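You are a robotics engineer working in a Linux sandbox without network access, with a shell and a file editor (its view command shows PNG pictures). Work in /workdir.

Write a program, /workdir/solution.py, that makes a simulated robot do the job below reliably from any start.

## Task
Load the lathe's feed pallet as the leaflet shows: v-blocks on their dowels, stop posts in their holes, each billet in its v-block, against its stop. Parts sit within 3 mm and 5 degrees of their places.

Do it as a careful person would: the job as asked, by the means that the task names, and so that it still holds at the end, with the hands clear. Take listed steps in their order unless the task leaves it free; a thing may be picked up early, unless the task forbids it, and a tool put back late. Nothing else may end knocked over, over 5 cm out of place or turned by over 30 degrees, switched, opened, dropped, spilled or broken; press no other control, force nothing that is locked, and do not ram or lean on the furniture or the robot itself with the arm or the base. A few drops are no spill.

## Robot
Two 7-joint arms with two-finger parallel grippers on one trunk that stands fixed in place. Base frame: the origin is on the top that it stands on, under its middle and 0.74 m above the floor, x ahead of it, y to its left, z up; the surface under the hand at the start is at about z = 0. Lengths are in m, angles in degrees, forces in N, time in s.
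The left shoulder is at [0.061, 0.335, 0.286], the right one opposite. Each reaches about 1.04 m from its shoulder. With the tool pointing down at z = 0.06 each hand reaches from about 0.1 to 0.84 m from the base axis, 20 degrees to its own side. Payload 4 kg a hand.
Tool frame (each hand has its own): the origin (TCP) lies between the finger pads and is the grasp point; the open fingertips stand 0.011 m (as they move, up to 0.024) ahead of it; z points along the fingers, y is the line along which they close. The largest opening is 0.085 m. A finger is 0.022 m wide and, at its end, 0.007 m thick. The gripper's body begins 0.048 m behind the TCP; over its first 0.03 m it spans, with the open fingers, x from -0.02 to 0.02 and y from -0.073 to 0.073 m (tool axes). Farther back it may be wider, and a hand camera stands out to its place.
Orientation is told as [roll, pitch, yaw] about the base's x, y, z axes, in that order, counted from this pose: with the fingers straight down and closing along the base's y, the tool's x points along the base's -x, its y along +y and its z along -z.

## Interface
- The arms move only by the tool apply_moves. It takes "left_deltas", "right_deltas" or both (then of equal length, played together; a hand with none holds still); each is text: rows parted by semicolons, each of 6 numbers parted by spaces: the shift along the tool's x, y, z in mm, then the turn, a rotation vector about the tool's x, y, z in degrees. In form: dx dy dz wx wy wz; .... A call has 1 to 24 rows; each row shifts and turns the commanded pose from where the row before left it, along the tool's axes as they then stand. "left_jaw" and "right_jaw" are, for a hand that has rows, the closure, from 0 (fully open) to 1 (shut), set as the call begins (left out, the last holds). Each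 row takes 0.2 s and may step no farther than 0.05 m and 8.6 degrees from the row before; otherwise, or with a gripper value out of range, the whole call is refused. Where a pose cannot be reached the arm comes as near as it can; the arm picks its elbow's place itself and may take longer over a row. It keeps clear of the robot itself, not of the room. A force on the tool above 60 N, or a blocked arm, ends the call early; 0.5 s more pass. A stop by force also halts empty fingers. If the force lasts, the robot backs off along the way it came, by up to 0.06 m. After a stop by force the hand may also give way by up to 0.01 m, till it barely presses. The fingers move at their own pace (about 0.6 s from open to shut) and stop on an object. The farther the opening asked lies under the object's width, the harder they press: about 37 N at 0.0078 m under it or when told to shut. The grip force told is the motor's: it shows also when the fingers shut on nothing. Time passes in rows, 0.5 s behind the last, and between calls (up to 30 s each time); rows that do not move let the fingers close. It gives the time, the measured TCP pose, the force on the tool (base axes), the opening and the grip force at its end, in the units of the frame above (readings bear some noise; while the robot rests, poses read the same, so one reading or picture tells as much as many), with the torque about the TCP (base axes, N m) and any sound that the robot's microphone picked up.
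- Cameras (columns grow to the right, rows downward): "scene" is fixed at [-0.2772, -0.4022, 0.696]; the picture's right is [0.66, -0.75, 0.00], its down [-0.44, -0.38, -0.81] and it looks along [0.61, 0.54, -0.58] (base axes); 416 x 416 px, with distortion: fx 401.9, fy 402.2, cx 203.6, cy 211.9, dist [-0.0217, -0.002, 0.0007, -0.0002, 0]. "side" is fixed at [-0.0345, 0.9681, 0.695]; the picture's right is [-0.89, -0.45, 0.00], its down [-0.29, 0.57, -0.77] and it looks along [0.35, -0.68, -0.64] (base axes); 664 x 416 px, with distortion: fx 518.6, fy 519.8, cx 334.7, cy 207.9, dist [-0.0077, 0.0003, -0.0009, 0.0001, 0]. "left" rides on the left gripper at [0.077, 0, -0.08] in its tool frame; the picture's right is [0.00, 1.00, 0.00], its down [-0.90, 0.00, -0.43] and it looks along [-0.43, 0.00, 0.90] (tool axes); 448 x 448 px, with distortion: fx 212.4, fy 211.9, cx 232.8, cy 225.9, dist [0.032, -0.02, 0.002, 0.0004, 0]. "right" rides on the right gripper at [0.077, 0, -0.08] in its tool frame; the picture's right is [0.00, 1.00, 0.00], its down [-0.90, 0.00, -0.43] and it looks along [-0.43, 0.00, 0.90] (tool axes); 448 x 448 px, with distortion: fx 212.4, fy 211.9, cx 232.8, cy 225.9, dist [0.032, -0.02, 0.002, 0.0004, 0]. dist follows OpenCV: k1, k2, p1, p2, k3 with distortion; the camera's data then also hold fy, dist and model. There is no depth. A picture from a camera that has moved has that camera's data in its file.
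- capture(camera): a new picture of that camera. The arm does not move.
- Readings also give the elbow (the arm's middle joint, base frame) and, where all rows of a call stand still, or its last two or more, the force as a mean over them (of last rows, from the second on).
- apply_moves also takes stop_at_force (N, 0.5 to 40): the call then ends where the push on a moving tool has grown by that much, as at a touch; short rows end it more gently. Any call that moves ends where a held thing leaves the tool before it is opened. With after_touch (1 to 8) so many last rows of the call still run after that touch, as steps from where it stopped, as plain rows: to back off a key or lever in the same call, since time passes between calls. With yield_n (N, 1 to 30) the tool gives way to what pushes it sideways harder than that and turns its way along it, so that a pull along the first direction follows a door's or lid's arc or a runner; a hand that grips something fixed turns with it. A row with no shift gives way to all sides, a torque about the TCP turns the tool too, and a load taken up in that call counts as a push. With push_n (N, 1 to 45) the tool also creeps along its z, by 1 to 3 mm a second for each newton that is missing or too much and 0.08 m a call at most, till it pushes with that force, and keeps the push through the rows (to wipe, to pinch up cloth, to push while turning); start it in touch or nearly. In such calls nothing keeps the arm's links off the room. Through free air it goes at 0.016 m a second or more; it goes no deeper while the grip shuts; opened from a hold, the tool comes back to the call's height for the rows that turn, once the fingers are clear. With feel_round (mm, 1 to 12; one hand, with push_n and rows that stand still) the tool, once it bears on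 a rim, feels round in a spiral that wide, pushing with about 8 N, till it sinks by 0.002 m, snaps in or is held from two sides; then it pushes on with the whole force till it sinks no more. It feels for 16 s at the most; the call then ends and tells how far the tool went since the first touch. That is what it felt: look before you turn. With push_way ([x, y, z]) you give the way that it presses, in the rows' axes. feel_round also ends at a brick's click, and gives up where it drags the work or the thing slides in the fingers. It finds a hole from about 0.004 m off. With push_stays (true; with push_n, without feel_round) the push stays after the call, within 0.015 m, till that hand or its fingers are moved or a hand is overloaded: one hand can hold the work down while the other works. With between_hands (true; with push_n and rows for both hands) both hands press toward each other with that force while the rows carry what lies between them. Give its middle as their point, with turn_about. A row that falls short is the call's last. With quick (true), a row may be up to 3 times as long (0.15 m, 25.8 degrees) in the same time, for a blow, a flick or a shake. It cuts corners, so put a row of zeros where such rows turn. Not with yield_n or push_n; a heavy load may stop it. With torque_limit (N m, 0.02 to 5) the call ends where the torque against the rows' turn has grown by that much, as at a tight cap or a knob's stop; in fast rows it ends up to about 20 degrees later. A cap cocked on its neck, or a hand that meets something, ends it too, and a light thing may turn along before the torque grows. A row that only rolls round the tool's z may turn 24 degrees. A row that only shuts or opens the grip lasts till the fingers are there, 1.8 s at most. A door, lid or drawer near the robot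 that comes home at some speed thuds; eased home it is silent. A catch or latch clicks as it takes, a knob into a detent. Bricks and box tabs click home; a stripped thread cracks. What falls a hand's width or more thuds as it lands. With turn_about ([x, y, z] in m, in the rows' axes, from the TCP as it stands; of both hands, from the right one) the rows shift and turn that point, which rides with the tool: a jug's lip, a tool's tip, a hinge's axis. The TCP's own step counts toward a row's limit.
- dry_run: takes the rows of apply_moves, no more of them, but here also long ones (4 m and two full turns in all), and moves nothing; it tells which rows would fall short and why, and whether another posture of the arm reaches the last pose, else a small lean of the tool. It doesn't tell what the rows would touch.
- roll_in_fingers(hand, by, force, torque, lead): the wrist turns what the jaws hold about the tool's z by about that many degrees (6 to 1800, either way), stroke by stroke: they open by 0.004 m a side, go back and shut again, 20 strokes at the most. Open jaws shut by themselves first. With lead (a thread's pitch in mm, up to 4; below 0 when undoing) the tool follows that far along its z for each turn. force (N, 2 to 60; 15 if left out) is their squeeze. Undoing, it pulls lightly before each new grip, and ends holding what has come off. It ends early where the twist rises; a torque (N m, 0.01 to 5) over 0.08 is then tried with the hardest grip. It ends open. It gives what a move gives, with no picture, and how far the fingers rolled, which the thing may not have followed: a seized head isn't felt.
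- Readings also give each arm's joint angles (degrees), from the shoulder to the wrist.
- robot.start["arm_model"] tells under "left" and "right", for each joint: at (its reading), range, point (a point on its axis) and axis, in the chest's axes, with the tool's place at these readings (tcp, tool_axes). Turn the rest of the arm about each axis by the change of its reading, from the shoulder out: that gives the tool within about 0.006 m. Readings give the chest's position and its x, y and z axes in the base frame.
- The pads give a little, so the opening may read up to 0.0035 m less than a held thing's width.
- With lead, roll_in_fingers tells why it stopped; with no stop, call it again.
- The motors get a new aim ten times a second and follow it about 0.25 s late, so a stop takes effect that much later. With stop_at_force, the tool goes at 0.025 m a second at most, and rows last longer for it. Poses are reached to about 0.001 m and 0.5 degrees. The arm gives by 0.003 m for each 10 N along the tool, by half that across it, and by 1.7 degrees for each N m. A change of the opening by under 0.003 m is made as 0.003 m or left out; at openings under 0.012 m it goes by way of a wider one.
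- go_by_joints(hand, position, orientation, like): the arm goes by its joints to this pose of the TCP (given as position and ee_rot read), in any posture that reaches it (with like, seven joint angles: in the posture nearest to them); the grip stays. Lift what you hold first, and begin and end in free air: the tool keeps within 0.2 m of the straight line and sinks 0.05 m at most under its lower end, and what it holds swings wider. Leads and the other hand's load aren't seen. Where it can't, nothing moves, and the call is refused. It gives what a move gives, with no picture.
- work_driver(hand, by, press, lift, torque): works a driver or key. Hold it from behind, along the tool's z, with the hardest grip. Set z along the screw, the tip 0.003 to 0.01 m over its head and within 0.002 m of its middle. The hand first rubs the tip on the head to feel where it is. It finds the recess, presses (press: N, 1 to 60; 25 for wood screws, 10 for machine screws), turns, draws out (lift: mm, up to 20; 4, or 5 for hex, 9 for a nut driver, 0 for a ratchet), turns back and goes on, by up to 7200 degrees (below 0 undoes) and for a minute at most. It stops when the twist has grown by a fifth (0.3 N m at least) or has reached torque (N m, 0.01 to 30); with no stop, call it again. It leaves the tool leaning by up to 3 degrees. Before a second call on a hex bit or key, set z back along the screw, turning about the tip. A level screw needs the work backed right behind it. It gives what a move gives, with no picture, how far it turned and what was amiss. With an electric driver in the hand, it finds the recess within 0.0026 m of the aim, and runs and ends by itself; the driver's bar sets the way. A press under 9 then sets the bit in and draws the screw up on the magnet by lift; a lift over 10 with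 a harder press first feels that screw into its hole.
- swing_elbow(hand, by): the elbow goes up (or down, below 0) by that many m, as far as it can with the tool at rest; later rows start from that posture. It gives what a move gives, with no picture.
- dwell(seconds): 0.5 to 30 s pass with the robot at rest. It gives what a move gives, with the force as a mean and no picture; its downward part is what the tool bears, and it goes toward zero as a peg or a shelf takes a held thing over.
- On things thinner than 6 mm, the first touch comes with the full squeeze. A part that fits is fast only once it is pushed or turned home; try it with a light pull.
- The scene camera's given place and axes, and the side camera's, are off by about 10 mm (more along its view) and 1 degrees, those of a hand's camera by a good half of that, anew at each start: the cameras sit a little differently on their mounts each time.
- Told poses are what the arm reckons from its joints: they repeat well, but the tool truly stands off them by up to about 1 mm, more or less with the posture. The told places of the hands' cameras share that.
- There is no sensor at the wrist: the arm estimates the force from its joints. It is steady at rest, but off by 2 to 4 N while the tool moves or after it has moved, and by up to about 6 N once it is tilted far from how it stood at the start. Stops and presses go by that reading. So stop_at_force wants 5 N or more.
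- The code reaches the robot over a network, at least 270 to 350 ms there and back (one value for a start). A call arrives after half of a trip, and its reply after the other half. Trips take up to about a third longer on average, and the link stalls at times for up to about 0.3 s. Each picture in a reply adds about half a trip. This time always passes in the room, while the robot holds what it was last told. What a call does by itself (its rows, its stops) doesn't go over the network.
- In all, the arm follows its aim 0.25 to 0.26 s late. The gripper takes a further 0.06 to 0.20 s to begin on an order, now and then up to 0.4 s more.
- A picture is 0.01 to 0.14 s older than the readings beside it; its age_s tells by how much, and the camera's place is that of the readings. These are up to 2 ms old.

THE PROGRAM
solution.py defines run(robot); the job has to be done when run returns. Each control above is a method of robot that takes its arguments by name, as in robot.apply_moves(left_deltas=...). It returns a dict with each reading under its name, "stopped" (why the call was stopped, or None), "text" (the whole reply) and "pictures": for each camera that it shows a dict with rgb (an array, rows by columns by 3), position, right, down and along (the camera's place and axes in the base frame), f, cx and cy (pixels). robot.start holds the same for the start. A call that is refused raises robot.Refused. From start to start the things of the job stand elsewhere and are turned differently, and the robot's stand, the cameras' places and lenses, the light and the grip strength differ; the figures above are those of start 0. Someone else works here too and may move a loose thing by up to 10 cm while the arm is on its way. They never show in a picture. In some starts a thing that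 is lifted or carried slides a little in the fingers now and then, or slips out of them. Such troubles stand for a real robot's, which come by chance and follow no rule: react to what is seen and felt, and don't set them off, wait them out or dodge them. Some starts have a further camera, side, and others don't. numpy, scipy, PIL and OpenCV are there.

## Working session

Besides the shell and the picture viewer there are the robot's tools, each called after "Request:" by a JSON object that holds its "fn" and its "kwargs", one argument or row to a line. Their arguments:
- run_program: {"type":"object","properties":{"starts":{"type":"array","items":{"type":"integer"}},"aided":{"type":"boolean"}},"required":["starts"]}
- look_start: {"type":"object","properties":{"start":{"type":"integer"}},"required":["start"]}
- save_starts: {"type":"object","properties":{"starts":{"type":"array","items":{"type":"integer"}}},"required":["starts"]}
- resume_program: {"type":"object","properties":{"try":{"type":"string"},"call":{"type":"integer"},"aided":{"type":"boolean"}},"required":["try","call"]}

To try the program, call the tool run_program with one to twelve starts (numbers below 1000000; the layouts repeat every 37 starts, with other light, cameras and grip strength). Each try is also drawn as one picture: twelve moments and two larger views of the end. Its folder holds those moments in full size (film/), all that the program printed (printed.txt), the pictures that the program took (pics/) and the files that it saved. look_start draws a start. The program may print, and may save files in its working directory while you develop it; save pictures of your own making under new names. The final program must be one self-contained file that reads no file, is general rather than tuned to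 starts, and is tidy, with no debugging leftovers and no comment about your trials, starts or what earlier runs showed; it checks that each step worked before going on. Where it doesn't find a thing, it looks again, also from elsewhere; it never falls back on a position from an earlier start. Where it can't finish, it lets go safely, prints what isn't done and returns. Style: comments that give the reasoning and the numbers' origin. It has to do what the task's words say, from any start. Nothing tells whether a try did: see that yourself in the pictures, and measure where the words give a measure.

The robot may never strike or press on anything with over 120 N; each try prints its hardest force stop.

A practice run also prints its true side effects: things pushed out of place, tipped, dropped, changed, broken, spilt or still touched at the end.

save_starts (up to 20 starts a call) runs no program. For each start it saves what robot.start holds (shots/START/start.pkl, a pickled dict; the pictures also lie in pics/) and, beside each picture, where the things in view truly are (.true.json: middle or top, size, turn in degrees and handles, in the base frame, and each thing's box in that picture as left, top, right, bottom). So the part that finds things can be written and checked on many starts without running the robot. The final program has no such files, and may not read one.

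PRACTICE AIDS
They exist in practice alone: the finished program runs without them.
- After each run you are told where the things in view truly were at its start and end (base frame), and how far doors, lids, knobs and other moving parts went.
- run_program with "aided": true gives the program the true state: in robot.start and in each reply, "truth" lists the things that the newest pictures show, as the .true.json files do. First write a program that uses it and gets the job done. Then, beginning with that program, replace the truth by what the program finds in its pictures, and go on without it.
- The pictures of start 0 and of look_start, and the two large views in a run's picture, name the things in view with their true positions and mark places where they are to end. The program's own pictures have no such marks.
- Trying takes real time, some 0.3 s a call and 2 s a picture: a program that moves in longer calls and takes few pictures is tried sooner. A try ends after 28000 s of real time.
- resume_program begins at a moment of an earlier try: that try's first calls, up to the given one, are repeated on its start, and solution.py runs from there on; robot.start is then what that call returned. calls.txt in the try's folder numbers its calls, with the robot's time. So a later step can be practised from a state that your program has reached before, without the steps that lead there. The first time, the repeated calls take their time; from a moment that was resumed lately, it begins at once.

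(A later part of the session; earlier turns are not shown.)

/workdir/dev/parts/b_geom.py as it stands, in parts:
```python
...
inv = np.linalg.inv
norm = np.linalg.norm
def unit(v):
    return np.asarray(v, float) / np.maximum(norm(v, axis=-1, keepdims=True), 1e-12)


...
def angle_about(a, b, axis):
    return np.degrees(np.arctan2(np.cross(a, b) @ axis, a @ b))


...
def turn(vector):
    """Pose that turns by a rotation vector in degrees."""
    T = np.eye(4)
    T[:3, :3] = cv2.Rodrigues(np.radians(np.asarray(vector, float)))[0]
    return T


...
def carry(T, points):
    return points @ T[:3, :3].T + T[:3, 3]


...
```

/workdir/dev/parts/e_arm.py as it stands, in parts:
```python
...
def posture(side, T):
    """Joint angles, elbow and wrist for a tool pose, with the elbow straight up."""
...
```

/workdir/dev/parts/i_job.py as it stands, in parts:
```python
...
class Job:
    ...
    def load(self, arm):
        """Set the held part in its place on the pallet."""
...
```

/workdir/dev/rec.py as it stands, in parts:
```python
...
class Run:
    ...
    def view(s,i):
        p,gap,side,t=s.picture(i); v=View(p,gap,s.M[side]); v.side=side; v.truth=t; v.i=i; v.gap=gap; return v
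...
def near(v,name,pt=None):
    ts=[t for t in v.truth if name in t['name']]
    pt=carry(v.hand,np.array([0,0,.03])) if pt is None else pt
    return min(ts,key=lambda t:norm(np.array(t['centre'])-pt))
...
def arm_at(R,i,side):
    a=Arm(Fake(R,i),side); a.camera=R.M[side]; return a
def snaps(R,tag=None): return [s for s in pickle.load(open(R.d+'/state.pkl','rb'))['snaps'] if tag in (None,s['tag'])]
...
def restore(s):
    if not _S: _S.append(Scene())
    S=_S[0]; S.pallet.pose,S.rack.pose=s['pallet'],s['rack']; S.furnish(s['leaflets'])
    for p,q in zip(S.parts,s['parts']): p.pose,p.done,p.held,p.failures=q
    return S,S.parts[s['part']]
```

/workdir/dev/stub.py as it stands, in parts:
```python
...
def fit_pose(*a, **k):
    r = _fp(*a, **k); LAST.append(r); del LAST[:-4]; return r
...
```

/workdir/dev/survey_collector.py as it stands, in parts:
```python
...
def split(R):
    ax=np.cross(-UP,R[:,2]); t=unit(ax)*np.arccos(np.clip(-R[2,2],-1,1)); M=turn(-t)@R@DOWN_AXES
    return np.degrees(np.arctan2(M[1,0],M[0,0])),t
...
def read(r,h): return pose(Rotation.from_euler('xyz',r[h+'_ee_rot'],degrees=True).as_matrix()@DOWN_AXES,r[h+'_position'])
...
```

```bash
cd /workdir; cat > dev/gaps.py <<'EOF'
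exec(open('/workdir/dev/rec.py').read())
# true gap between each billet and its post at the end, from the aided truth
G=[]
for d in sorted(glob.glob(f'/workdir/runs/{sys.argv[1]}_start*')):
    C=pickle.load(open(d+'/calls.pkl','rb')); L=open(d+'/log.txt').read().split('\n'); out=[]
    for m,ln in (('alumin',.12),('copper',.08),('nylon',.12),('steel',.08),('brass',.12)):
        for c in C[::-1]:
            T=c[2].get('truth') or []; b=[t for t in T if m in t['name']]; ps=[t for t in T if 'post' in t['name']]
            if not b or not ps: continue
            b=b[0]; a=turn(b['yaw']*Z)[:3,0]; D=[np.array(p['centre'])-b['centre'] for p in ps]; k=np.argmin([abs(np.cross(a,x)[2]) for x in D])
            if abs(np.cross(a,D[k])[2])>.01: continue
            g=(norm(D[k][:2])-ln/2-.008)*1e3; seen=[l.split('seen ')[1].split()[0] for l in L if 'stopgap '+m in l]
            if abs(g)<10: G.append(g); out.append('%s %.1f t%d [%s]'%(m[:3],g,ps[k]['tilt'],' '.join(seen[1:])))
            break
    print(d[-7:],' | '.join(out))
print(np.mean(G),np.std(G))
EOF
python3 dev/gaps.py 017
```

```text
start10 alu 1.4 t0 [0.3 0.1] | cop 0.3 t0 [-0.4 -0.2] | nyl 0.5 t0 [-0.8 -0.8] | ste 1.3 t0 [-0.6 0.1] | bra -0.6 t0 [-0.2 -0.6]
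start12 alu 0.5 t0 [-0.2 0.3] | cop 0.3 t0 [-0.5 0.1] | nyl 0.5 t0 [-0.3 -0.5] | ste 1.3 t0 [0.3 0.7] | bra -0.5 t1 [-0.2 -1.3]
start13 
start21 alu 0.1 t0 [2.4 5.2 -0.1] | bra 0.1 t0 [-0.1]
start24 alu 0.3 t0 [-0.9 0.4] | cop 0.2 t0 [-0.1 -0.7] | nyl 0.3 t0 [0.1 0.5] | ste 0.1 t1 [-0.3 -1.0] | bra 0.3 t0 [0.7 -0.7]
_start3 alu 0.1 t0 [-0.7 -0.6] | cop 0.1 t0 [2.4 4.7 1.0 -0.0] | nyl 0.1 t0 [-0.1 -0.7] | ste 0.1 t0 [0.6 0.3] | bra 0.1 t0 [0.1 -0.5]
start30 alu 0.0 t0 [-0.1 -0.7] | cop 0.0 t0 [0.6 -0.6] | nyl 0.0 t0 [-0.5 -0.4] | ste 1.0 t0 [-0.4 0.1] | bra 1.0 t0 [0.4 0.4]
_start4 alu -0.5 t0 [-0.4 -1.0] | cop 0.3 t0 [-0.1 -0.7] | nyl -0.5 t0 [0.1 -0.7] | ste 0.1 t0 [-0.0 -0.5] | bra 2.6 t0 [1.8 2.1]
_start6 alu -0.4 t0 [0.1 -0.4] | cop 1.6 t0 [0.1 1.0] | nyl -0.3 t0 [-0.7 -0.6] | ste -0.5 t2 [-1.3 -1.5] | bra 0.9 t0 [-0.4 -0.6]
_start7 alu -0.2 t0 [-0.4 -0.1] | cop -0.8 t0 [-0.7 -0.0] | nyl 0.7 t0 [-0.5 -0.2] | ste 0.5 t0 [-0.5 -0.5] | bra -0.2 t0 [-0.5 -0.5]
_start8 alu 0.9 t0 [-0.2 0.7] | cop 0.7 t0 [-0.0 -0.7] | nyl 0.0 t0 [-0.4 0.1] | ste 0.4 t0 [0.3 -0.3] | bra 0.9 t0 [-0.3 -0.5]
_start9 alu -0.9 t0 [-0.5 -0.8] | cop 0.1 t0 [0.5 -0.3] | nyl 0.1 t0 [-0.2 -0.3] | ste 0.1 t0 [-0.2 -0.7] | bra 0.2 t0 [0.4 -0.4]
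0.27235040557847284 0.6382794183611946
```

```bash
cd /workdir; sleep 45; cat /tmp/r1.txt | tail -4; cat > dev/t_inhand.py <<'EOF'
exec(open('/workdir/dev/rec.py').read())
def old(part,view,grip):
    ray = carry(grip, part.shape.middle) - view.camera.mount[:3, 3]
    axes = view.hand @ turn(angle_about(Z, ray, Y) * Y)
    (pose, support), wide = (fit_pose([view], part.shape, view.hand @ grip,(slide, 0.0005, slide * part.ranging, 0.7, tilt, 0.7), axes=axes) for slide, tilt in ((0.002, 2), (0.006, 10)))
    if wide[1] > support + 0.08: pose, support = wide
    return (inv(view.hand) @ pose if support>.4 else grip),support
def make(side,n=(0.001,2),w=(0.007,7),m=.05):
  def new(part,view,grip):
    axes = view.hand @ turn(angle_about(Z, -view.hand[2,:3]*(1,0,1), Y) * Y)
    s=side[type(part).__name__]
    (pose, support), wide = (fit_pose([view], part.shape, view.hand @ grip,(s, 0.0005, slide, 0.7, tilt, 0.7), axes=axes) for slide, tilt in (n,w))
    if wide[1] > support + m: pose, support = wide
    return (inv(view.hand) @ pose if support>.4 else grip),support
  return new
M={'old':old,'a':make(dict(Block=.001,Post=.0002,Billet=.0003)),'b':make(dict(Block=.001,Post=.0005,Billet=.001))}
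if __name__=='__main__':
  E={}
  for run in sys.argv[1:]:
    R=Run(run); prev=None
    for s in snaps(R,'inhand'):
        S,p=restore(s); v=R.view(s['call'])
        if prev is None or not np.array_equal(prev,s['grip0']): G={k:s['grip0'] for k in M}
        prev=s['grip0']; t=near(v,p.name[:6]); row=[]
        for k in M:
            G[k],sup=M[k](p,v,G[k]); T=v.hand@G[k]; e=(carry(T,p.shape.middle)-t['centre'])*1e3
            x=unit(np.cross(v.hand[:3,1],Z)); ax=T[:3,2]; tilt=np.degrees(np.arcsin(abs(ax[2])) if isinstance(p,Billet) else np.arccos(abs(ax[2])))
            row.append([e@x,e[2],tilt,sup]); E.setdefault((type(p).__name__,k),[]).append(row[-1])
        row=np.array(row); sl=(t['centre']-carry(v.hand@s['grip0'],p.shape.middle))[2]*1e3
        if abs(row[:,:2]).max()>2.6 or abs(sl)>3: print(run[4:],s['call'],p.name[:8],'slid %.0f tilt %d'%(sl,t['tilt']),*('| %.1f %.1f t%.0f s%.2f'%tuple(r) for r in row))
  for k,e in sorted(E.items()): e=np.array(e); print(k,len(e),'med',np.median(e,0),'mad*1.5',1.48*np.median(abs(e-np.median(e,0)),0))
EOF
export OMP_NUM_THREADS=1; python3 dev/t_inhand.py 017_start4 017_start9 017_start10 017_start21 > /tmp/o1 2>&1 & python3 dev/t_inhand.py 017_start12 017_start13 017_start24 017_start3 017_start6; wait; cat /tmp/o1
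```

```text
4
  278 log.txt
  278 /workdir/runs/017_start3/log.txt
4
start12 284 aluminiu slid -3 tilt 6 | -1.0 3.0 t0 s0.60 | -0.5 1.4 t2 s0.69 | -0.5 1.4 t2 s0.70
start12 286 aluminiu slid -2 tilt 5 | -1.6 2.7 t2 s0.58 | -1.5 0.4 t2 s0.68 | -1.5 0.4 t2 s0.68
start12 357 copper b slid -4 tilt 7 | -2.9 2.8 t3 s0.73 | -1.1 1.6 t3 s0.78 | 0.1 -0.8 t1 s0.84
start12 359 copper b slid -5 tilt 7 | -4.5 3.2 t1 s0.63 | -2.0 2.2 t0 s0.74 | -0.8 -0.0 t3 s0.83
start13 228 stop pos slid -12 tilt 1 | -5.4 6.2 t4 s0.80 | 1.1 -1.4 t0 s0.87 | 0.9 -1.1 t0 s0.88
start13 230 stop pos slid -11 tilt 4 | -5.4 6.5 t0 s0.70 | 0.5 -1.5 t4 s0.77 | 0.2 -1.1 t4 s0.77
start13 232 stop pos slid -12 tilt 4 | -4.9 6.7 t1 s0.68 | 1.2 -1.5 t5 s0.73 | 0.8 -0.9 t4 s0.74
start24 138 yellow v slid -0 tilt 1 | 2.8 -0.9 t0 s0.76 | 1.9 -0.6 t0 s0.75 | 1.9 -0.6 t0 s0.75
start24 140 yellow v slid -1 tilt 0 | 3.0 -0.6 t0 s0.79 | 2.5 -0.5 t0 s0.79 | 2.5 -0.5 t0 s0.79
start24 155 yellow v slid -0 tilt 1 | 2.9 -1.1 t0 s0.79 | 2.8 -1.1 t0 s0.78 | 2.8 -1.1 t0 s0.78
start6 261 aluminiu slid -0 tilt 0 | 0.4 -1.3 t1 s0.62 | 2.7 0.3 t0 s0.57 | 0.5 0.3 t0 s0.70
start6 263 aluminiu slid -0 tilt 1 | 1.0 -1.2 t1 s0.59 | 3.2 0.2 t1 s0.57 | 1.0 0.3 t1 s0.64
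('Billet', 'a') 42 med [ 0.63 -0.35  0.39  0.81] mad*1.5 [0.79 0.88 0.42 0.07]
('Billet', 'b') 42 med [ 0.51 -0.34  0.47  0.83] mad*1.5 [0.62 0.57 0.42 0.06]
('Billet', 'old') 42 med [ 0.79 -0.77  0.31  0.8 ] mad*1.5 [0.68 0.75 0.31 0.09]
('Block', 'a') 52 med [ 0.53 -0.37  0.34  0.75] mad*1.5 [0.53 0.45 0.24 0.05]
('Block', 'b') 52 med [ 0.53 -0.37  0.34  0.75] mad*1.5 [0.53 0.45 0.24 0.05]
('Block', 'old') 52 med [ 0.53 -0.45  0.36  0.76] mad*1.5 [0.51 0.42 0.24 0.05]
('Post', 'a') 51 med [ 0.42 -0.44  0.46  0.8 ] mad*1.5 [0.71 0.65 0.34 0.07]
('Post', 'b') 51 med [ 0.2  -0.31  0.4   0.81] mad*1.5 [0.56 0.64 0.28 0.06]
('Post', 'old') 51 med [ 0.1  -0.2   0.41  0.81] mad*1.5 [0.59 0.65 0.29 0.06]
start4 98 red v-bl slid -4 tilt 1 | 1.0 -0.2 t1 s0.78 | 1.1 -0.4 t2 s0.78 | 1.1 -0.4 t2 s0.78
start4 100 red v-bl slid -4 tilt 0 | 1.4 -0.2 t1 s0.82 | 1.4 -0.2 t1 s0.81 | 1.4 -0.2 t1 s0.81
start4 279 stop pos slid -9 tilt 0 | -5.8 6.2 t1 s0.66 | -1.1 0.4 t0 s0.73 | -1.0 0.3 t0 s0.74
start4 281 stop pos slid -10 tilt 1 | -5.4 6.9 t3 s0.66 | -0.9 0.9 t0 s0.72 | -0.9 0.8 t0 s0.72
start4 290 stop pos slid -9 tilt 2 | -5.2 7.0 t2 s0.77 | -2.0 1.9 t1 s0.84 | -1.4 0.8 t2 s0.86
start9 147 white v- slid -14 tilt 2 | 0.5 -0.2 t2 s0.64 | 0.7 -0.4 t2 s0.65 | 0.7 -0.4 t2 s0.65
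start9 150 white v- slid -15 tilt 1 | -0.7 -0.1 t0 s0.68 | -0.7 -0.2 t0 s0.68 | -0.7 -0.2 t0 s0.68
start9 152 white v- slid -15 tilt 1 | -0.5 0.2 t0 s0.70 | -0.6 0.2 t0 s0.70 | -0.6 0.2 t0 s0.70
start10 129 yellow v slid -5 tilt 6 | -0.5 -0.1 t5 s0.71 | -0.4 -0.2 t5 s0.72 | -0.4 -0.2 t5 s0.72
start10 131 yellow v slid -5 tilt 2 | -0.2 0.0 t1 s0.74 | -0.2 0.0 t1 s0.74 | -0.2 0.0 t1 s0.74
start21 286 aluminiu slid 19 tilt 26 | 9.9 -14.4 t15 s0.44 | 4.1 -3.4 t7 s0.48 | 0.3 -3.7 t1 s0.61
start21 290 aluminiu slid 19 tilt 29 | 7.4 -16.2 t0 s0.43 | 4.6 -4.0 t7 s0.45 | 0.9 -1.0 t13 s0.65
('Billet', 'a') 32 med [ 0.18 -0.41  0.38  0.81] mad*1.5 [0.65 0.71 0.3  0.04]
('Billet', 'b') 32 med [ 0.21 -0.38  0.33  0.82] mad*1.5 [0.49 0.69 0.26 0.04]
('Billet', 'old') 32 med [ 0.12 -0.32  0.31  0.8 ] mad*1.5 [0.62 0.76 0.32 0.04]
('Block', 'a') 41 med [ 0.37 -0.32  0.36  0.76] mad*1.5 [0.65 0.29 0.3  0.05]
('Block', 'b') 41 med [ 0.37 -0.32  0.36  0.76] mad*1.5 [0.65 0.29 0.3  0.05]
('Block', 'old') 41 med [ 0.36 -0.31  0.38  0.76] mad*1.5 [0.66 0.35 0.33 0.05]
('Post', 'a') 43 med [ 0.07 -0.44  0.45  0.82] mad*1.5 [0.54 0.96 0.25 0.03]
('Post', 'b') 43 med [-0.01 -0.33  0.38  0.82] mad*1.5 [0.48 0.7  0.23 0.03]
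('Post', 'old') 43 med [-0.09 -0.55  0.47  0.82] mad*1.5 [0.55 0.57 0.3  0.03]
```

```bash
cd /workdir; sed -n '/^109 /,/^157 /p' runs/017_start4/log.txt | cut -c1-140; cat > /tmp/t.py <<'EOF'
exec(open('/workdir/dev/rec.py').read())
R=Run('017_start4')
for i in list(range(130,139))+list(range(148,157)):
    n,k,r=R.C[i-1]
    if n!='apply_moves': continue
    a=arm_at(R,i,'right'); print(i,k.get('right_deltas','').count(';')+1,k.get('right_deltas','')[:40],np.array(r['right_position'])*1e3,np.array(r['right_joint angles']),posture('right',a.pose)[0].round(0),r['right_ft_force'],r['right_elbow'])
print(R.C[135][2]['text'][:700])
EOF
python3 /tmp/t.py
```

```text
109 234s pallet 0.91 moved(-0.4 0.2 -0.2)0.0deg err(-0.7 -0.8 0.3) tilt 0
109 234s refit red v-block 0.87 moved(-0.0 0.1 -0.6)1.0deg err(-0.9 -1.4 -0.7) tilt 0
109 234s SEATED red v-block 0.6mm 1.0deg
109 234s plan yellow v-block 6.08 right [0.59, 78.93, 0.03, 3.3, -24.78, 187.6] (0.048, 0.064, False)
109 234s plan white v-block 1.23 right [0.7, 55.86, 0.03, -2.83, -7.48, 159.31] (0.048, 0.064, False)
115 254s refit white v-block 0.81 moved(1.4 1.4 -0.1)0.3deg err(-1.2 -0.9 0.1) tilt 0
115 254s plan white v-block 0.82 right [0.7, 55.85, 0.03, -2.87, -7.47, 159.0] (0.048, 0.064, False)
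117 258s guarded free off (-0.4 0.1 -0.8) 0.3deg F (-0.4 0.1 1.4)
118 260s shut gap 48.0 F (-0.4 0.0 1.5) 41.0
121 266s inhand white v-block 0.69/0.69 moved(0.9 0.3 0.2)0.7deg err(-1.5 -0.5 -0.1) tilt 0 gap 48.0
121 266s TRUESLIDE white v-block world (2.5 0.5 0.1) tool (2.5 0.0 0.3) tilt 0 foot/top [0.079, 0.104]
121 266s pallet 0.91 moved(0.5 0.8 0.1)0.3deg err(-0.2 -0.1 0.4) tilt 0
123 268s inhand white v-block 0.69/0.69 moved(-0.0 0.0 0.1)0.1deg err(-0.8 -0.3 -0.7) tilt 1 gap 48.0
123 268s pallet 0.95 moved(0.0 -0.2 -0.2)0.1deg err(-0.2 -0.2 0.3) tilt 0
126 274s guarded touch off (0.3 0.5 4.7) 0.3deg F (0.5 0.0 0.8)
130 279s pallet 0.94 moved(-0.3 0.2 0.1)0.0deg err(-0.5 -0.0 0.3) tilt 0
130 279s refit white v-block 0.81 moved(-0.4 0.4 -0.4)0.4deg err(-0.8 -0.6 0.3) tilt 0
130 279s SEATED white v-block 0.6mm 0.4deg
130 279s plan yellow v-block 5.73 right [0.59, 78.93, 0.03, 3.3, -24.78, 187.6] (0.048, 0.064, False)
137 289s TROUBLE the right hand fell short
138 291s plan yellow v-block 6.49 left [0.27, 60.76, 0.03, -15.22, 31.52, 205.77] (0.048, 0.064, False)
145 313s refit yellow v-block 0.77 moved(2.7 1.5 -1.3)0.5deg err(1.1 -2.8 -0.4) tilt 0
145 313s plan yellow v-block 5.08 right [0.59, 78.54, 0.03, 3.71, -24.72, 8.53] (0.048, 0.064, False)
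155 339s TROUBLE the right hand fell short
156 341s plan yellow v-block 6.41 left [0.27, 60.74, 0.03, -15.52, 31.37, 206.32] (0.048, 0.064, False)
163 363s refit yellow v-block 0.76 moved(-0.0 0.4 0.1)0.2deg err(1.0 -2.4 -0.3) tilt 0
163 363s plan yellow v-block 5.91 left [0.27, 60.9, 0.03, -15.54, 31.36, 206.35] (0.048, 0.064, False)
165 367s guarded free off (0.4 -0.3 0.1) 0.2deg F (-2.6 0.3 -0.6)
166 369s shut gap 48.0 F (-3.5 1.3 -1.2) 39.8
169 375s inhand yellow v-block 0.76/0.76 moved(0.5 0.1 0.6)0.4deg err(-2.0 -1.6 -0.4) tilt 1 gap 48.0
169 375s TRUESLIDE yellow v-block world (2.1 1.5 -0.4) tool (2.2 -1.0 -1.0) tilt 1 foot/top [0.08, 0.108]
169 375s pallet 0.84 moved(0.5 -1.3 0.2)0.4deg err(-0.0 -1.3 0.5) tilt 0
171 377s inhand yellow v-block 0.76/0.76 moved(-0.1 -0.0 0.1)0.2deg err(-1.7 -1.6 -0.8) tilt 0 gap 48.0
171 377s TRUESLIDE yellow v-block world (1.7 1.5 -0.1) tool (1.6 -1.1 -1.1) tilt 0 foot/top [0.039, 0.067]
171 377s pallet 0.73 moved(-0.4 -0.6 -0.4)0.2deg err(-0.4 -1.9 0.1) tilt 0
176 385s guarded touch off (-0.5 0.5 3.8) 0.3deg F (0.2 -0.2 0.5)
180 391s pallet 0.83 moved(0.3 0.2 0.3)0.1deg err(-0.2 -1.7 0.5) tilt 0
180 391s refit yellow v-block 0.81 moved(0.6 0.1 -0.4)0.6deg err(-0.5 -2.0 -0.2) tilt 0
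180 391s SEATED yellow v-block 0.8mm 0.6deg
180 391s plan stop post 1 0.07 left [0.51, -38.43, 0.07, 0.0, -0.0, 218.5] (0.016, 0.032, False)
184 397s refit stop post 1 0.79 moved(1.4 1.1 -0.6)0.3deg err(-0.4 -0.8 -1.1) tilt 0
184 397s plan stop post 1 0.00 left [0.52, -38.36, 0.07, 0.19, 0.15, 218.43] (0.016, 0.032, False)
187 404s guarded free off (-0.6 0.0 0.8) 0.3deg F (0.0 -0.3 0.4)
188 406s shut gap 16.0 F (-0.1 0.0 0.9) 40.6
192 417s inhand stop post 1 0.84/0.84 moved(-0.1 0.2 -0.1)0.8deg err(-0.2 -0.3 -0.1) tilt 1 gap 16.0
192 417s pallet 0.96 moved(-1.6 1.7 -1.1)0.1deg err(-1.8 0.0 -0.6) tilt 0
194 419s inhand stop post 1 0.90/0.90 moved(0.1 0.1 0.1)0.3deg err(-0.8 0.2 -0.4) tilt 1 gap 16.0
194 419s pallet 0.92 moved(0.3 0.4 -0.1)0.0deg err(-1.5 0.4 -0.7) tilt 0
196 423s guarded touch off (-0.4 0.4 15.2) 0.4deg F (-1.2 0.3 -1.3)
197 426s guarded free off (0.1 0.7 2.4) 0.9deg F (-2.0 2.2 2.6)
201 432s pallet 0.93 moved(0.1 0.0 0.0)0.0deg err(-1.4 0.5 -0.7) tilt 0
201 432s refit stop post 1 0.77 moved(-0.4 0.2 0.3)0.1deg err(-1.2 0.0 0.1) tilt 0
201 432s SEATED stop post 1 0.5mm 0.1deg
201 432s plan stop post 2 0.10 left [0.49, -34.39, 0.07, 0.0, -0.0, 64.46] (0.016, 0.032, False)
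205 438s refit stop post 2 0.76 moved(0.7 1.1 -0.4)0.2deg err(-1.1 -0.8 -0.9) tilt 0
205 438s plan stop post 2 0.06 left [0.49, -34.24, 0.07, 0.01, -0.15, 94.31] (0.016, 0.032, False)
209 444s refit stop post 2 0.78 moved(0.1 -0.0 -0.2)0.3deg err(-1.1 -0.8 -1.1) tilt 0
209 444s plan stop post 2 0.00 left [0.49, -34.23, 0.07, -0.0, 0.0, 94.29] (0.016, 0.032, False)
211 450s guarded free off (0.1 -0.4 -0.1) 0.4deg F (-0.3 -1.2 0.3)
212 452s shut gap 15.6 F (0.0 -1.0 0.7) 40.6
215 457s inhand stop post 2 0.78/0.78 moved(-0.4 0.4 -0.3)0.3deg err(-1.1 -0.4 -0.6) tilt 1 gap 15.6
215 457s pallet 0.95 moved(0.1 -0.6 0.5)0.0deg err(-1.3 -0.2 -0.1) tilt 0
217 460s inhand stop post 2 0.82/0.82 moved(0.1 0.0 0.1)0.2deg err(-0.9 -0.6 -0.6) tilt 0 gap 15.6
217 460s pallet 0.93 moved(-0.0 0.0 -0.1)0.0deg err(-1.3 -0.1 -0.3) tilt 0
220 465s guarded touch off (-0.1 -0.1 3.8) 0.3deg F (-0.6 -0.5 1.1)
224 471s pallet 0.95 moved(-0.1 -0.0 0.1)0.0deg err(-1.4 -0.1 -0.2) tilt 0
224 471s refit stop post 2 0.85 moved(-0.2 -0.6 -0.5)0.2deg err(-0.6 -0.7 -0.3) tilt 0
224 471s SEATED stop post 2 0.9mm 0.2deg
224 471s plan stop post 3 0.23 left [0.5, -32.49, 0.07, 3.69, 7.1, 152.55] (0.016, 0.032, False)
228 478s refit stop post 3 0.74 moved(1.1 0.4 -0.1)0.2deg err(-0.8 -1.5 -0.6) tilt 0
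228 478s plan stop post 3 0.21 left [0.51, -32.29, 0.07, 3.57, 7.16, 152.35] (0.016, 0.032, False)
230 483s guarded free off (-0.0 0.3 0.1) 0.2deg F (0.1 0.1 0.6)
231 485s shut gap 15.6 F (0.5 -0.3 1.1) 40.7
234 491s inhand stop post 3 0.75/0.75 moved(-0.3 0.3 -0.2)0.7deg err(-0.9 -1.7 0.3) tilt 0 gap 15.6
234 491s pallet 0.92 moved(0.2 0.1 -0.5)0.1deg err(-1.2 -0.0 -0.6) tilt 0
236 493s inhand stop post 3 0.79/0.79 moved(0.0 0.1 0.0)0.1deg err(-0.8 -1.6 0.9) tilt 1 gap 15.6
236 493s pallet 0.95 moved(0.1 0.2 -0.1)0.0deg err(-1.1 0.2 -0.7) tilt 0
241 501s guarded touch off (0.5 -0.6 5.0) 0.5deg F (-0.7 -0.2 0.9)
245 507s pallet 0.92 moved(0.1 -0.2 0.3)0.0deg err(-1.0 -0.0 -0.4) tilt 0
245 507s refit stop post 3 0.76 moved(-0.1 -0.3 -0.1)0.3deg err(-1.2 -1.1 -0.2) tilt 0
245 507s SEATED stop post 3 0.4mm 0.3deg
245 507s plan stop post 4 0.50 right [0.62, 49.51, 0.07, 0.0, -0.0, 220.55] (0.016, 0.032, False)
252 528s refit stop post 4 0.78 moved(1.4 1.4 -0.2)0.1deg err(-0.6 -0.5 -0.7) tilt 0
252 528s plan stop post 4 0.00 right [0.62, 49.52, 0.07, -0.03, -0.02, 220.55] (0.016, 0.032, False)
254 533s guarded free off (0.2 0.1 -0.3) 0.3deg F (-0.6 -0.3 1.5)
255 535s shut gap 16.0 F (-0.5 -0.3 1.2) 40.8
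258 541s inhand stop post 4 0.89/0.89 moved(0.2 0.1 0.1)0.2deg err(-0.3 -0.2 -0.2) tilt 1 gap 16.0
258 541s pallet 0.95 moved(0.7 -0.1 0.2)0.2deg err(-0.3 -0.1 -0.2) tilt 0
260 544s inhand stop post 4 0.85/0.85 moved(0.1 -0.1 0.1)0.3deg err(-0.3 -0.5 0.0) tilt 0 gap 16.0
260 544s pallet 0.93 moved(-0.1 0.1 0.1)0.0deg err(-0.4 -0.0 -0.0) tilt 0
264 550s guarded touch off (0.2 0.4 3.9) 0.3deg F (-1.0 -0.4 0.9)
268 556s pallet 0.95 moved(-0.0 -0.3 0.0)0.0deg err(-0.4 -0.3 0.0) tilt 0
268 556s refit stop post 4 0.80 moved(-0.3 -0.2 -0.3)1.1deg err(-1.2 -1.5 0.2) tilt 0
268 556s SEATED stop post 4 0.4mm 1.1deg
268 556s plan stop post 5 0.02 right [0.65, 52.02, 0.07, 0.0, -0.0, 308.05] (0.016, 0.032, False)
272 562s refit stop post 5 0.74 moved(1.3 1.5 -0.3)0.1deg err(-0.7 -0.4 -0.8) tilt 0
272 562s plan stop post 5 0.00 right [0.66, 52.03, 0.07, -0.03, 0.03, 308.04] (0.016, 0.032, False)
274 568s guarded free off (0.1 0.8 -0.1) 0.2deg F (-0.7 1.0 0.0)
275 569s shut gap 16.0 F (-0.6 1.1 -0.1) 41.3
279 580s inhand stop post 5 0.66/0.70 moved(4.7 -0.1 3.2)0.5deg err(3.6 -4.6 6.2) tilt 0 gap 16.0
279 580s TRUESLIDE stop post 5 world (-0.4 1.1 -9.4) tool (-1.1 -0.5 9.4) tilt 0 foot/top [0.057, 0.122]
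279 580s pallet 0.92 moved(-0.0 -0.3 -0.2)0.2deg err(-0.4 -0.6 -0.2) tilt 0
281 583s inhand stop post 5 0.66/0.66 moved(-0.3 0.4 -0.2)3.2deg err(2.8 -4.7 6.9) tilt 1 gap 16.0
281 583s TRUESLIDE stop post 5 world (-0.1 1.3 -9.9) tool (-1.0 -0.8 9.9) tilt 1 foot/top [0.02, 0.085]
281 583s pallet 0.92 moved(-0.8 -0.0 0.1)0.1deg err(-1.2 -0.6 -0.1) tilt 0
285 588s TROUBLE the right hand fell short
286 590s ASIDE stop post 5
290 600s inhand stop post 5 0.77/0.77 moved(-0.9 0.0 -0.5)2.0deg err(-3.6 -4.0 7.0) tilt 2 gap 16.0
290 600s TRUESLIDE stop post 5 world (1.5 0.9 -9.3) tool (-2.1 -0.8 9.2) tilt 2 foot/top [0.053, 0.118]
292 605s guarded touch off (0.1 0.1 10.4) 0.3deg F (-1.6 -0.3 0.6)
296 610s plan stop post 5 0.01 right [0.47, -6.88, 0.07, 0.0, -0.0, 66.88] (0.016, 0.032, False)
300 615s refit stop post 5 0.67 moved(0.9 2.2 -0.7)0.4deg err(-0.5 -0.6 -1.2) tilt 0
300 615s plan stop post 5 0.00 right [0.47, -6.56, 0.06, -0.04, -0.09, 66.56] (0.016, 0.032, False)
302 620s guarded free off (0.5 -0.0 -0.0) 0.2deg F (-1.4 0.5 1.0)
303 622s shut gap 16.0 F (-1.3 0.5 1.3) 40.8
307 632s inhand stop post 5 0.78/0.78 moved(-0.8 0.3 -0.6)0.1deg err(-1.4 -0.1 -0.3) tilt 0 gap 15.6
307 632s pallet 0.92 moved(0.3 0.0 -0.0)0.1deg err(-0.9 -0.6 -0.1) tilt 0
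309 635s inhand stop post 5 0.82/0.82 moved(0.1 0.1 0.1)0.4deg err(-1.3 -0.5 -0.3) tilt 0 gap 15.6
309 635s pallet 0.91 moved(-0.2 -0.1 0.1)0.1deg err(-1.1 -0.7 -0.1) tilt 0
313 642s guarded touch off (0.5 -0.1 3.9) 0.2deg F (-1.1 0.2 2.0)
317 648s pallet 0.89 moved(0.4 0.0 0.1)0.0deg err(-0.7 -0.7 -0.0) tilt 0
317 648s refit stop post 5 0.70 moved(-0.3 -0.3 -0.8)0.8deg err(-0.9 -0.7 -0.4) tilt 0
317 648s SEATED stop post 5 1.2mm 0.8deg
317 648s plan aluminium billet 0.81 left [0.63, -59.92, 0.04, 0.0, -0.0, 150.18] (0.045, 0.061, False)
325 675s refit aluminium billet 0.71 moved(6.0 0.4 5.1)0.7deg err(-0.8 -0.5 -0.8) tilt 0
325 675s plan aluminium billet 0.31 left [0.63, -59.44, 0.04, -0.0, 0.0, 149.81] (0.045, 0.061, False)
327 680s guarded free off (-0.8 0.1 -0.4) 0.4deg F (-0.8 -0.1 0.9)
328 682s shut gap 44.8 F (0.3 2.7 2.4) 40.8
331 688s inhand aluminium billet 0.69/0.76 moved(0.8 0.3 0.8)0.6deg err(1.1 -0.2 0.6) tilt 5 gap 44.8
331 688s pallet 0.91 moved(-0.6 -0.3 0.1)0.5deg err(-1.3 -1.0 0.1) tilt 0
333 691s inhand aluminium billet 0.72/0.80 moved(0.0 0.1 0.2)0.2deg err(1.7 -0.9 -0.2) tilt 5 gap 44.8
333 691s pallet 0.89 moved(0.2 0.2 -0.1)0.1deg err(-1.1 -0.7 0.0) tilt 0
336 696s guarded touch off (0.3 0.5 4.9) 0.3deg F (-0.5 -0.2 -5.0)
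337 696s pallet 0.84 moved(0.2 -0.2 0.0)0.0deg err(-0.9 -0.9 0.0) tilt 0
337 696s stopgap aluminium billet guess 5.2 seen 3.8 sup 0.77 err(-0.0 -1.1 -0.3) tilt 5
342 704s pallet 0.94 moved(-0.2 -0.0 0.1)0.1deg err(-1.2 -0.9 0.1) tilt 0
342 704s refit aluminium billet 0.76 moved(-0.3 -0.3 -0.8)0.4deg err(-0.1 -1.1 -0.9) tilt 6
342 704s stopgap aluminium billet guess 0.0 seen -0.4 sup 0.75 err(-0.2 -1.1 -0.4) tilt 6
342 704s SEATED aluminium billet 0.9mm 0.4deg
342 704s plan nylon billet 1.13 left [0.62, -71.68, 0.04, 2.51, 7.6, 161.71] (0.04, 0.056, False)
346 712s refit nylon billet 0.93 moved(1.2 0.7 2.1)0.3deg err(-0.8 -0.4 -0.8) tilt 0
346 712s plan nylon billet 0.92 left [0.62, -71.54, 0.04, 2.49, 7.6, 161.83] (0.04, 0.056, False)
348 717s guarded free off (-0.8 -0.6 0.4) 0.2deg F (1.1 1.5 -0.3)
349 719s shut gap 40.0 F (2.6 1.8 -0.1) 40.6
353 729s inhand nylon billet 0.87/0.87 moved(-0.3 0.3 -0.2)0.2deg err(-0.1 -1.3 -0.3) tilt 2 gap 40.0
353 729s pallet 0.85 moved(0.1 -0.1 -0.3)0.1deg err(-1.1 -1.0 -0.2) tilt 0
355 732s inhand nylon billet 0.90/0.90 moved(-0.0 0.0 0.1)0.0deg err(-0.4 -0.7 0.3) tilt 1 gap 40.0
355 732s pallet 0.82 moved(0.7 0.2 0.2)0.0deg err(-0.4 -0.8 0.1) tilt 0
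360 739s guarded touch off (-0.4 0.3 4.4) 0.3deg F (-0.1 0.0 -0.9)
361 739s pallet 0.85 moved(0.2 -0.0 0.1)0.0deg err(-0.2 -0.9 0.2) tilt 0
361 739s stopgap nylon billet guess 4.3 seen 4.2 sup 0.90 err(-0.6 -0.5 0.3) tilt 1
366 747s pallet 0.85 moved(-0.3 -0.3 -0.2)0.0deg err(-0.5 -1.2 -0.0) tilt 0
366 747s refit nylon billet 0.94 moved(-0.2 -0.4 -0.4)0.6deg err(0.1 -1.7 0.0) tilt 2
366 747s stopgap nylon billet guess 0.0 seen 0.1 sup 0.92 err(0.1 -1.7 0.2) tilt 2
366 747s SEATED nylon billet 0.3mm 0.6deg
366 747s plan brass billet 2.28 right [0.3, 33.31, 0.04, -6.7, 4.37, 56.91] (0.025, 0.041, False)
371 761s refit brass billet 0.78 moved(5.1 0.5 2.5)1.0deg err(-1.3 -0.1 -1.5) tilt 0
371 761s plan brass billet 1.70 right [0.31, 32.87, 0.04, -6.73, 4.33, 57.26] (0.025, 0.041, False)
373 766s guarded free off (-0.3 0.4 0.1) 0.2deg F (-0.5 0.7 0.8)
374 768s shut gap 24.8 F (1.9 -0.3 0.8) 41.0
378 783s inhand brass billet 0.79/0.79 moved(-0.5 -0.0 -0.4)1.2deg err(0.1 -0.0 -2.1) tilt 1 gap 24.8
378 783s TRUESLIDE brass billet world (0.4 0.1 2.4) tool (-0.1 0.1 -2.5) tilt 1 foot/top [0.101, 0.128]
378 783s pallet 0.82 moved(0.1 1.4 0.3)0.2deg err(-0.4 0.2 0.3) tilt 0
380 786s inhand brass billet 0.83/0.84 moved(-0.1 0.1 -0.1)0.2deg err(-0.5 -0.3 -2.1) tilt 2 gap 24.8
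380 786s TRUESLIDE brass billet world (1.1 0.5 2.5) tool (-0.8 0.3 -2.6) tilt 2 foot/top [0.054, 0.083]
380 786s pallet 0.87 moved(-0.0 0.2 0.1)0.0deg err(-0.4 0.4 0.4) tilt 0
385 793s guarded free off (0.1 0.5 3.1) 0.5deg F (-1.4 -1.0 2.1)
386 793s pallet 0.83 moved(-0.2 -0.2 -0.1)0.1deg err(-0.6 0.3 0.3) tilt 0
386 793s stopgap brass billet guess 4.3 seen 5.0 sup 0.69 err(0.7 0.2 -0.1) tilt 2
391 802s pallet 0.90 moved(0.2 0.2 0.2)0.1deg err(-0.4 0.4 0.5) tilt 0
391 802s refit brass billet 0.79 moved(1.8 0.4 -1.8)0.8deg err(-1.3 -0.2 -1.9) tilt 3
391 802s stopgap brass billet guess 0.0 seen 1.8 sup 0.71 err(-1.4 -0.2 -0.0) tilt 3
391 802s SEATED brass billet 2.8mm 0.9deg
391 802s plan copper billet 0.97 right [0.47, 28.21, 0.04, 0.0, -0.0, 318.36] (0.028, 0.044, False)
395 809s refit copper billet 0.82 moved(1.0 0.8 -3.9)0.9deg err(-0.8 -0.6 0.1) tilt 0
395 809s plan copper billet 0.91 right [0.47, 28.24, 0.03, 0.0, -0.0, 317.47] (0.028, 0.044, False)
397 814s guarded free off (0.7 -0.3 0.3) 0.3deg F (-2.1 0.3 1.5)
398 816s shut gap 28.0 F (-1.9 0.7 1.7) 41.0
400 821s STOP stopped in row 6 (right hand): the held thing left the tool; the commanded pose is now the measured one
400 821s SOUND heard: thud
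400 821s TROUBLE the right hand was stopped in row 6 (right hand): the held thing left the tool; the commanded pose is now the measured one
401 822s HUNT copper billet
405 830s search copper billet 0.62 (465.9 -91.5 12.7) up(-1.0 -0.0 -0.0) err(-1.1 -0.5 -1.3) tilt 23
405 830s plan copper billet 0.85 right [0.47, 30.43, 0.03, -0.0, 0.0, 124.96] (0.028, 0.044, False)
409 835s refit copper billet 0.80 moved(-0.2 0.2 -0.1)0.6deg err(-1.3 -0.4 -1.4) tilt 23
409 835s plan copper billet 0.86 right [0.47, 30.47, 0.03, -0.0, 0.0, 125.1] (0.028, 0.044, False)
411 840s guarded free off (0.2 0.2 0.3) 0.3deg F (-0.4 0.7 0.4)
412 842s shut gap 27.6 F (-0.2 1.6 0.6) 41.5
416 853s inhand copper billet 0.82/0.82 moved(-0.0 0.2 -0.1)1.1deg err(-0.3 0.2 -1.8) tilt 23 gap 27.6
416 853s pallet 0.90 moved(-0.9 -0.4 -0.5)0.0deg err(-1.3 -0.0 -0.0) tilt 0
418 856s inhand copper billet 0.78/0.80 moved(-0.0 0.0 -0.1)0.1deg err(-0.4 0.0 -1.4) tilt 23 gap 27.6
418 856s pallet 0.86 moved(0.1 0.5 -0.0)0.2deg err(-1.2 0.4 -0.0) tilt 0
420 860s guarded touch off (0.3 -0.2 4.0) 0.4deg F (-0.9 -0.2 -1.5)
421 860s pallet 0.81 moved(0.3 -0.3 -0.0)0.2deg err(-0.9 0.1 -0.0) tilt 0
421 860s stopgap copper billet guess 5.1 seen 4.4 sup 0.81 err(-0.3 0.4 -0.5) tilt 23
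426 868s pallet 0.86 moved(-0.1 -0.3 -0.1)0.0deg err(-1.1 -0.2 -0.1) tilt 0
426 868s refit copper billet 0.81 moved(0.1 0.0 -1.3)0.4deg err(-0.4 -0.6 -1.6) tilt 23
426 868s stopgap copper billet guess 0.0 seen -0.1 sup 0.74 err(-0.7 -0.8 -0.5) tilt 23
426 868s SEATED copper billet 1.3mm 0.4deg
426 868s plan steel billet 1.15 right [0.58, 10.31, 0.03, 4.59, -6.55, 34.99] (0.032, 0.048, False)
432 885s refit steel billet 0.67 moved(-0.2 0.7 -0.3)1.5deg err(-0.8 -0.1 -0.8) tilt 0
432 885s plan steel billet 1.19 right [0.58, 10.43, 0.03, 4.48, -6.63, 34.08] (0.032, 0.048, False)
434 890s guarded free off (0.1 0.4 0.3) 0.2deg F (-1.6 -0.3 2.0)
435 892s shut gap 32.0 F (-2.4 -1.6 2.3) 40.4
440 910s inhand steel billet 0.82/0.85 moved(0.1 0.1 0.1)3.2deg err(-0.6 0.3 -0.4) tilt 3 gap 32.0
440 910s pallet 0.85 moved(0.5 0.2 0.1)0.1deg err(-0.6 -0.0 -0.0) tilt 0
442 912s inhand steel billet 0.83/0.84 moved(-0.0 0.2 0.0)0.1deg err(-0.7 0.3 -0.5) tilt 0 gap 32.0
442 912s pallet 0.80 moved(0.2 0.1 -0.4)0.0deg err(-0.4 0.0 -0.4) tilt 0
446 919s guarded touch off (0.0 0.5 5.4) 0.4deg F (-1.9 -0.1 -4.9)
447 919s pallet 0.78 moved(-0.2 -0.0 0.5)0.2deg err(-0.6 -0.0 0.1) tilt 0
447 919s stopgap steel billet guess 5.2 seen 4.8 sup 0.79 err(-0.4 -0.7 -0.5) tilt 0
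452 927s pallet 0.83 moved(0.2 -0.1 0.1)0.1deg err(-0.4 -0.2 0.1) tilt 0
452 927s refit steel billet 0.80 moved(0.5 0.4 -1.0)0.3deg err(0.5 0.3 -1.3) tilt 0
452 927s stopgap steel billet guess 0.0 seen -0.0 sup 0.76 err(-0.1 0.1 -0.4) tilt 0
452 927s SEATED steel billet 1.3mm 0.4deg
452 927s INSPECT
456 935s pallet 0.91 moved(-0.5 -0.2 -0.0)0.0deg err(-0.8 -0.4 0.1) tilt 0
456 935s refit stop post 1 0.72 moved(0.0 0.5 -0.8)0.3deg err(-1.0 -0.1 0.1) tilt 0
456 935s SEATED stop post 1 0.9mm 0.2deg
456 935s refit stop post 2 0.76 moved(-0.5 0.3 -0.3)0.6deg err(-0.7 -0.6 -0.4) tilt 0
456 935s SEATED stop post 2 1.2mm 0.5deg
456 935s refit aluminium billet 0.72 moved(-0.6 -0.3 -0.8)0.3deg err(-1.1 -0.9 -1.7) tilt 7
456 935s stopgap aluminium billet guess 0.0 seen -1.0 sup 0.65 err(-1.1 -0.6 -0.2) tilt 7
456 935s SEATED aluminium billet 1.9mm 0.8deg
456 935s refit copper billet 0.79 moved(-1.0 -0.0 0.7)0.1deg err(-1.1 -0.8 -0.7) tilt 23
456 935s stopgap copper billet guess 0.0 seen -0.7 sup 0.78 err(-1.0 -0.9 -0.3) tilt 23
456 935s SEATED copper billet 1.0mm 0.3deg
460 947s pallet 0.84 moved(0.5 -0.1 -0.3)0.2deg err(-0.3 -0.5 -0.2) tilt 0
460 947s refit stop post 3 0.00 moved(0.0 0.0 0.0)0.0deg err(-0.5 -1.3 -0.1) tilt 0
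460 947s NOT SEATED stop post 3 0.4mm 0.3deg
460 947s refit stop post 4 0.74 moved(0.1 0.4 -0.2)0.4deg err(0.1 -0.2 -0.2) tilt 0
460 947s SEATED stop post 4 0.7mm 0.8deg
460 947s refit stop post 5 0.81 moved(-0.3 1.5 0.6)2.6deg err(-1.1 0.7 0.0) tilt 0
460 947s SEATED stop post 5 1.6mm 2.9deg
460 947s refit nylon billet 0.89 moved(-0.8 0.3 0.5)0.6deg err(-0.6 -0.8 0.3) tilt 3
460 947s stopgap nylon billet guess 0.0 seen -0.7 sup 0.89 err(-0.5 -0.9 0.2) tilt 3
460 947s SEATED nylon billet 0.8mm 0.1deg
460 947s refit brass billet 0.82 moved(0.1 0.9 1.0)1.1deg err(-0.7 -0.1 -1.6) tilt 5
460 947s stopgap brass billet guess 0.0 seen 2.1 sup 0.82 err(-0.7 -0.3 -1.0) tilt 5
460 947s NOT SEATED brass billet 2.5mm 0.3deg
460 947s refit steel billet 0.67 moved(-0.7 0.1 0.8)1.0deg err(-0.0 0.0 -0.9) tilt 0
460 947s stopgap steel billet guess 0.0 seen -0.5 sup 0.66 err(-0.4 -0.2 -0.7) tilt 0
460 947s SEATED steel billet 0.8mm 1.3deg
460 947s plan stop post 3 inf
460 947s TROUBLE there is no way to take the stop post 3
460 947s plan stop post 3 inf
460 947s TROUBLE there is no way to take the stop post 3
460 947s plan stop post 3 inf
460 947s TROUBLE there is no way to take the stop post 3
460 947s plan stop post 3 inf
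460 947s TROUBLE there is no way to take the stop post 3
460 947s plan stop post 3 inf
460 947s TROUBLE there is no way to take the stop post 3
460 947s plan stop post 3 inf
460 947s TROUBLE there is no way to take the stop post 3
462 988s cpu 1625
130 2 2.887 0.000 -19.791 0.000 0.000 0.000;-0 [245.3 261.  104.9] [ 73.7  49.8  -5.1  68.2  13.3  59.  -71.3] [ 76.  50.   0.  68.   9.  59. -69.] [-0.7, 0.1, -0.7] [0.1551, -0.023, 0.5577]
131 12 2.296 -10.423 -1.352 2.173 -0.154 -6.608 [250.7 375.4 123.9] [ 59.3  54.2 -28.6  66.5  26.6  40.3  -2.4] [72. 51.  0. 67. -9. 38. 20.] [-0.3, -0.6, -0.8] [0.2391, -0.0407, 0.5339]
133 4 -6.358 -23.430 15.357 0.055 0.002 0.021; [189.9 379.6  81.6] [ 66.3  55.2 -23.8  71.9  28.4  32.7 -10.6] [78. 52.  0. 73. -7. 30. 14.] [-0.2, 0.4, 0.2] [0.2041, -0.0168, 0.528]
134 2 -3.864 -8.711 6.740 0.012 -0.100 -0.026; [190.4 378.9  80.6] [ 66.1  55.3 -23.9  72.   28.3  32.6 -10.5] [78. 53.  0. 73. -8. 30. 14.] [0.3, 0.7, 0.3] [0.205, -0.018, 0.5281]
135 2 -2.849 -9.232 6.144 -0.146 -0.100 -0.116 [190.4 378.9  80.7] [ 66.1  55.2 -23.9  72.   28.3  32.6 -10.5] [78. 52.  0. 73. -7. 30. 14.] [0.2, 0.7, 0.2] [0.205, -0.018, 0.5281]
136 2 -2.892 -9.232 6.234 -0.146 -0.100 -0.116 [190.4 378.9  80.7] [ 66.1  55.2 -23.9  72.   28.3  32.6 -10.5] [78. 52.  0. 73. -7. 30. 14.] [0.3, 0.8, 0.2] [0.205, -0.018, 0.5281]
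137 2 -2.892 -9.232 6.234 -0.146 -0.100 -0.116 [190.4 378.9  80.6] [ 66.1  55.2 -23.9  72.   28.3  32.6 -10.5] [78. 53.  0. 73. -8. 30. 14.] [0.2, 0.7, 0.1] [0.205, -0.018, 0.5281]
138 8 3.650 0.000 -7.792 -0.000 0.000 0.000;3. [190.  378.4 140.5] [ 65.2  51.  -26.3  69.3  26.2  39.7  -8.4] [78. 48.  0. 70. -6. 37. 13.] [-0.2, 0.5, -0.6] [0.2021, -0.0369, 0.553]
148 24 -16.626 -12.151 6.627 0.466 -0.355 0.597 [486.  172.5 170.8] [  45.4   40.9   -3.5   76.3   -3.9   43.2 -132.3] [  47.   41.    0.   76.   -7.   43. -130.] [-1.0, -0.5, -0.1] [0.2571, -0.1378, 0.6039]
149 12 -20.361 16.111 8.545 -0.478 -0.753 0.702 [253.6 374.  118.7] [  70.8   51.1   -2.    67.7   -8.4   37.2 -159.1] [  72.   51.    0.   68.  -11.   37. -158.] [-0.3, 0.3, 0.7] [0.173, -0.0219, 0.55]
151 4 6.538 23.474 15.814 0.021 0.073 -0.019;7 [191.7 378.   72.6] [  79.8   53.     4.4   73.3  -15.2   29.6 -159.3] [  78.   53.    0.   73.   -8.   29. -164.] [-1.2, 0.9, 0.3] [0.1251, 0.0002, 0.539]
152 2 2.796 7.941 4.304 0.072 0.200 -0.059;-0. [188.9 377.3  71.3] [  80.5   53.1    5.    73.2  -15.    29.9 -159.8] [  78.   53.    0.   73.   -7.   29. -165.] [-1.0, 1.7, 0.0] [0.121, 0.0009, 0.538]
153 2 1.437 5.200 3.474 -0.143 -0.200 0.122;0. [189.2 377.3  71.4] [  80.6   53.1    5.    73.2  -15.    29.9 -159.9] [  78.   53.    0.   73.   -7.   29. -166.] [-0.4, 1.4, 0.0] [0.121, 0.0009, 0.538]
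154 2 1.492 5.506 3.548 -0.243 -0.200 0.122;0. [189.2 377.3  71.4] [  80.6   53.1    5.    73.2  -15.    29.9 -159.9] [  78.   53.    0.   73.   -7.   29. -166.] [-0.5, 1.4, 0.0] [0.121, 0.0009, 0.538]
155 2 1.492 5.506 3.548 -0.243 -0.200 0.122;0. [189.2 377.3  71.4] [  80.6   53.1    5.    73.2  -15.    29.9 -159.9] [  78.   53.    0.   73.   -7.   29. -166.] [-0.4, 1.2, 0.0] [0.121, 0.0009, 0.538]
156 8 -4.163 -0.000 -9.011 0.000 -0.000 0.000; [188.5 377.7 141.7] [  81.7   47.8    7.3   70.   -14.5   38.5 -161.4] [  78.   48.    0.   70.   -6.   38. -167.] [-0.2, 1.0, -0.5] [0.1101, -0.0221, 0.5681]
time: 288.0
left_position: [0.2294, 0.624, 0.4008]
left_ee_rot: [0.2, 0.2, -120.2]
left_ft_force: [-0.7, -0.2, 0.1]
left_torque: [-0.16, -0.19, 0.07]
left_finger_gap: 0.0852
left_grasp_force: 0.1
left_joint angles: [-45.5, 2.9, 16.1, 86.4, -1.0, 90.6, 1.7]
left_elbow: [0.0721, 0.3509, 0.706]
right_position: [0.1904, 0.3789, 0.0807]
right_ee_rot: [-0.2, 25.1, -93.6]
right_ft_force: [0.3, 0.8, 0.2]
right_torque: [-0.25, -0.12, 0.09]
right_finger_gap: 0.064
right_grasp_force: 0.1
right_joint angles: [66.1, 55.2, -23.9, 72.0, 28.3, 32.6, -10.5]
right_elbow: [0.205, -0.018, 0.5281]
right hand out of reach, approached as far as the arm can: row 1 (row 1: the arm would meet the robot's body; short 
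```

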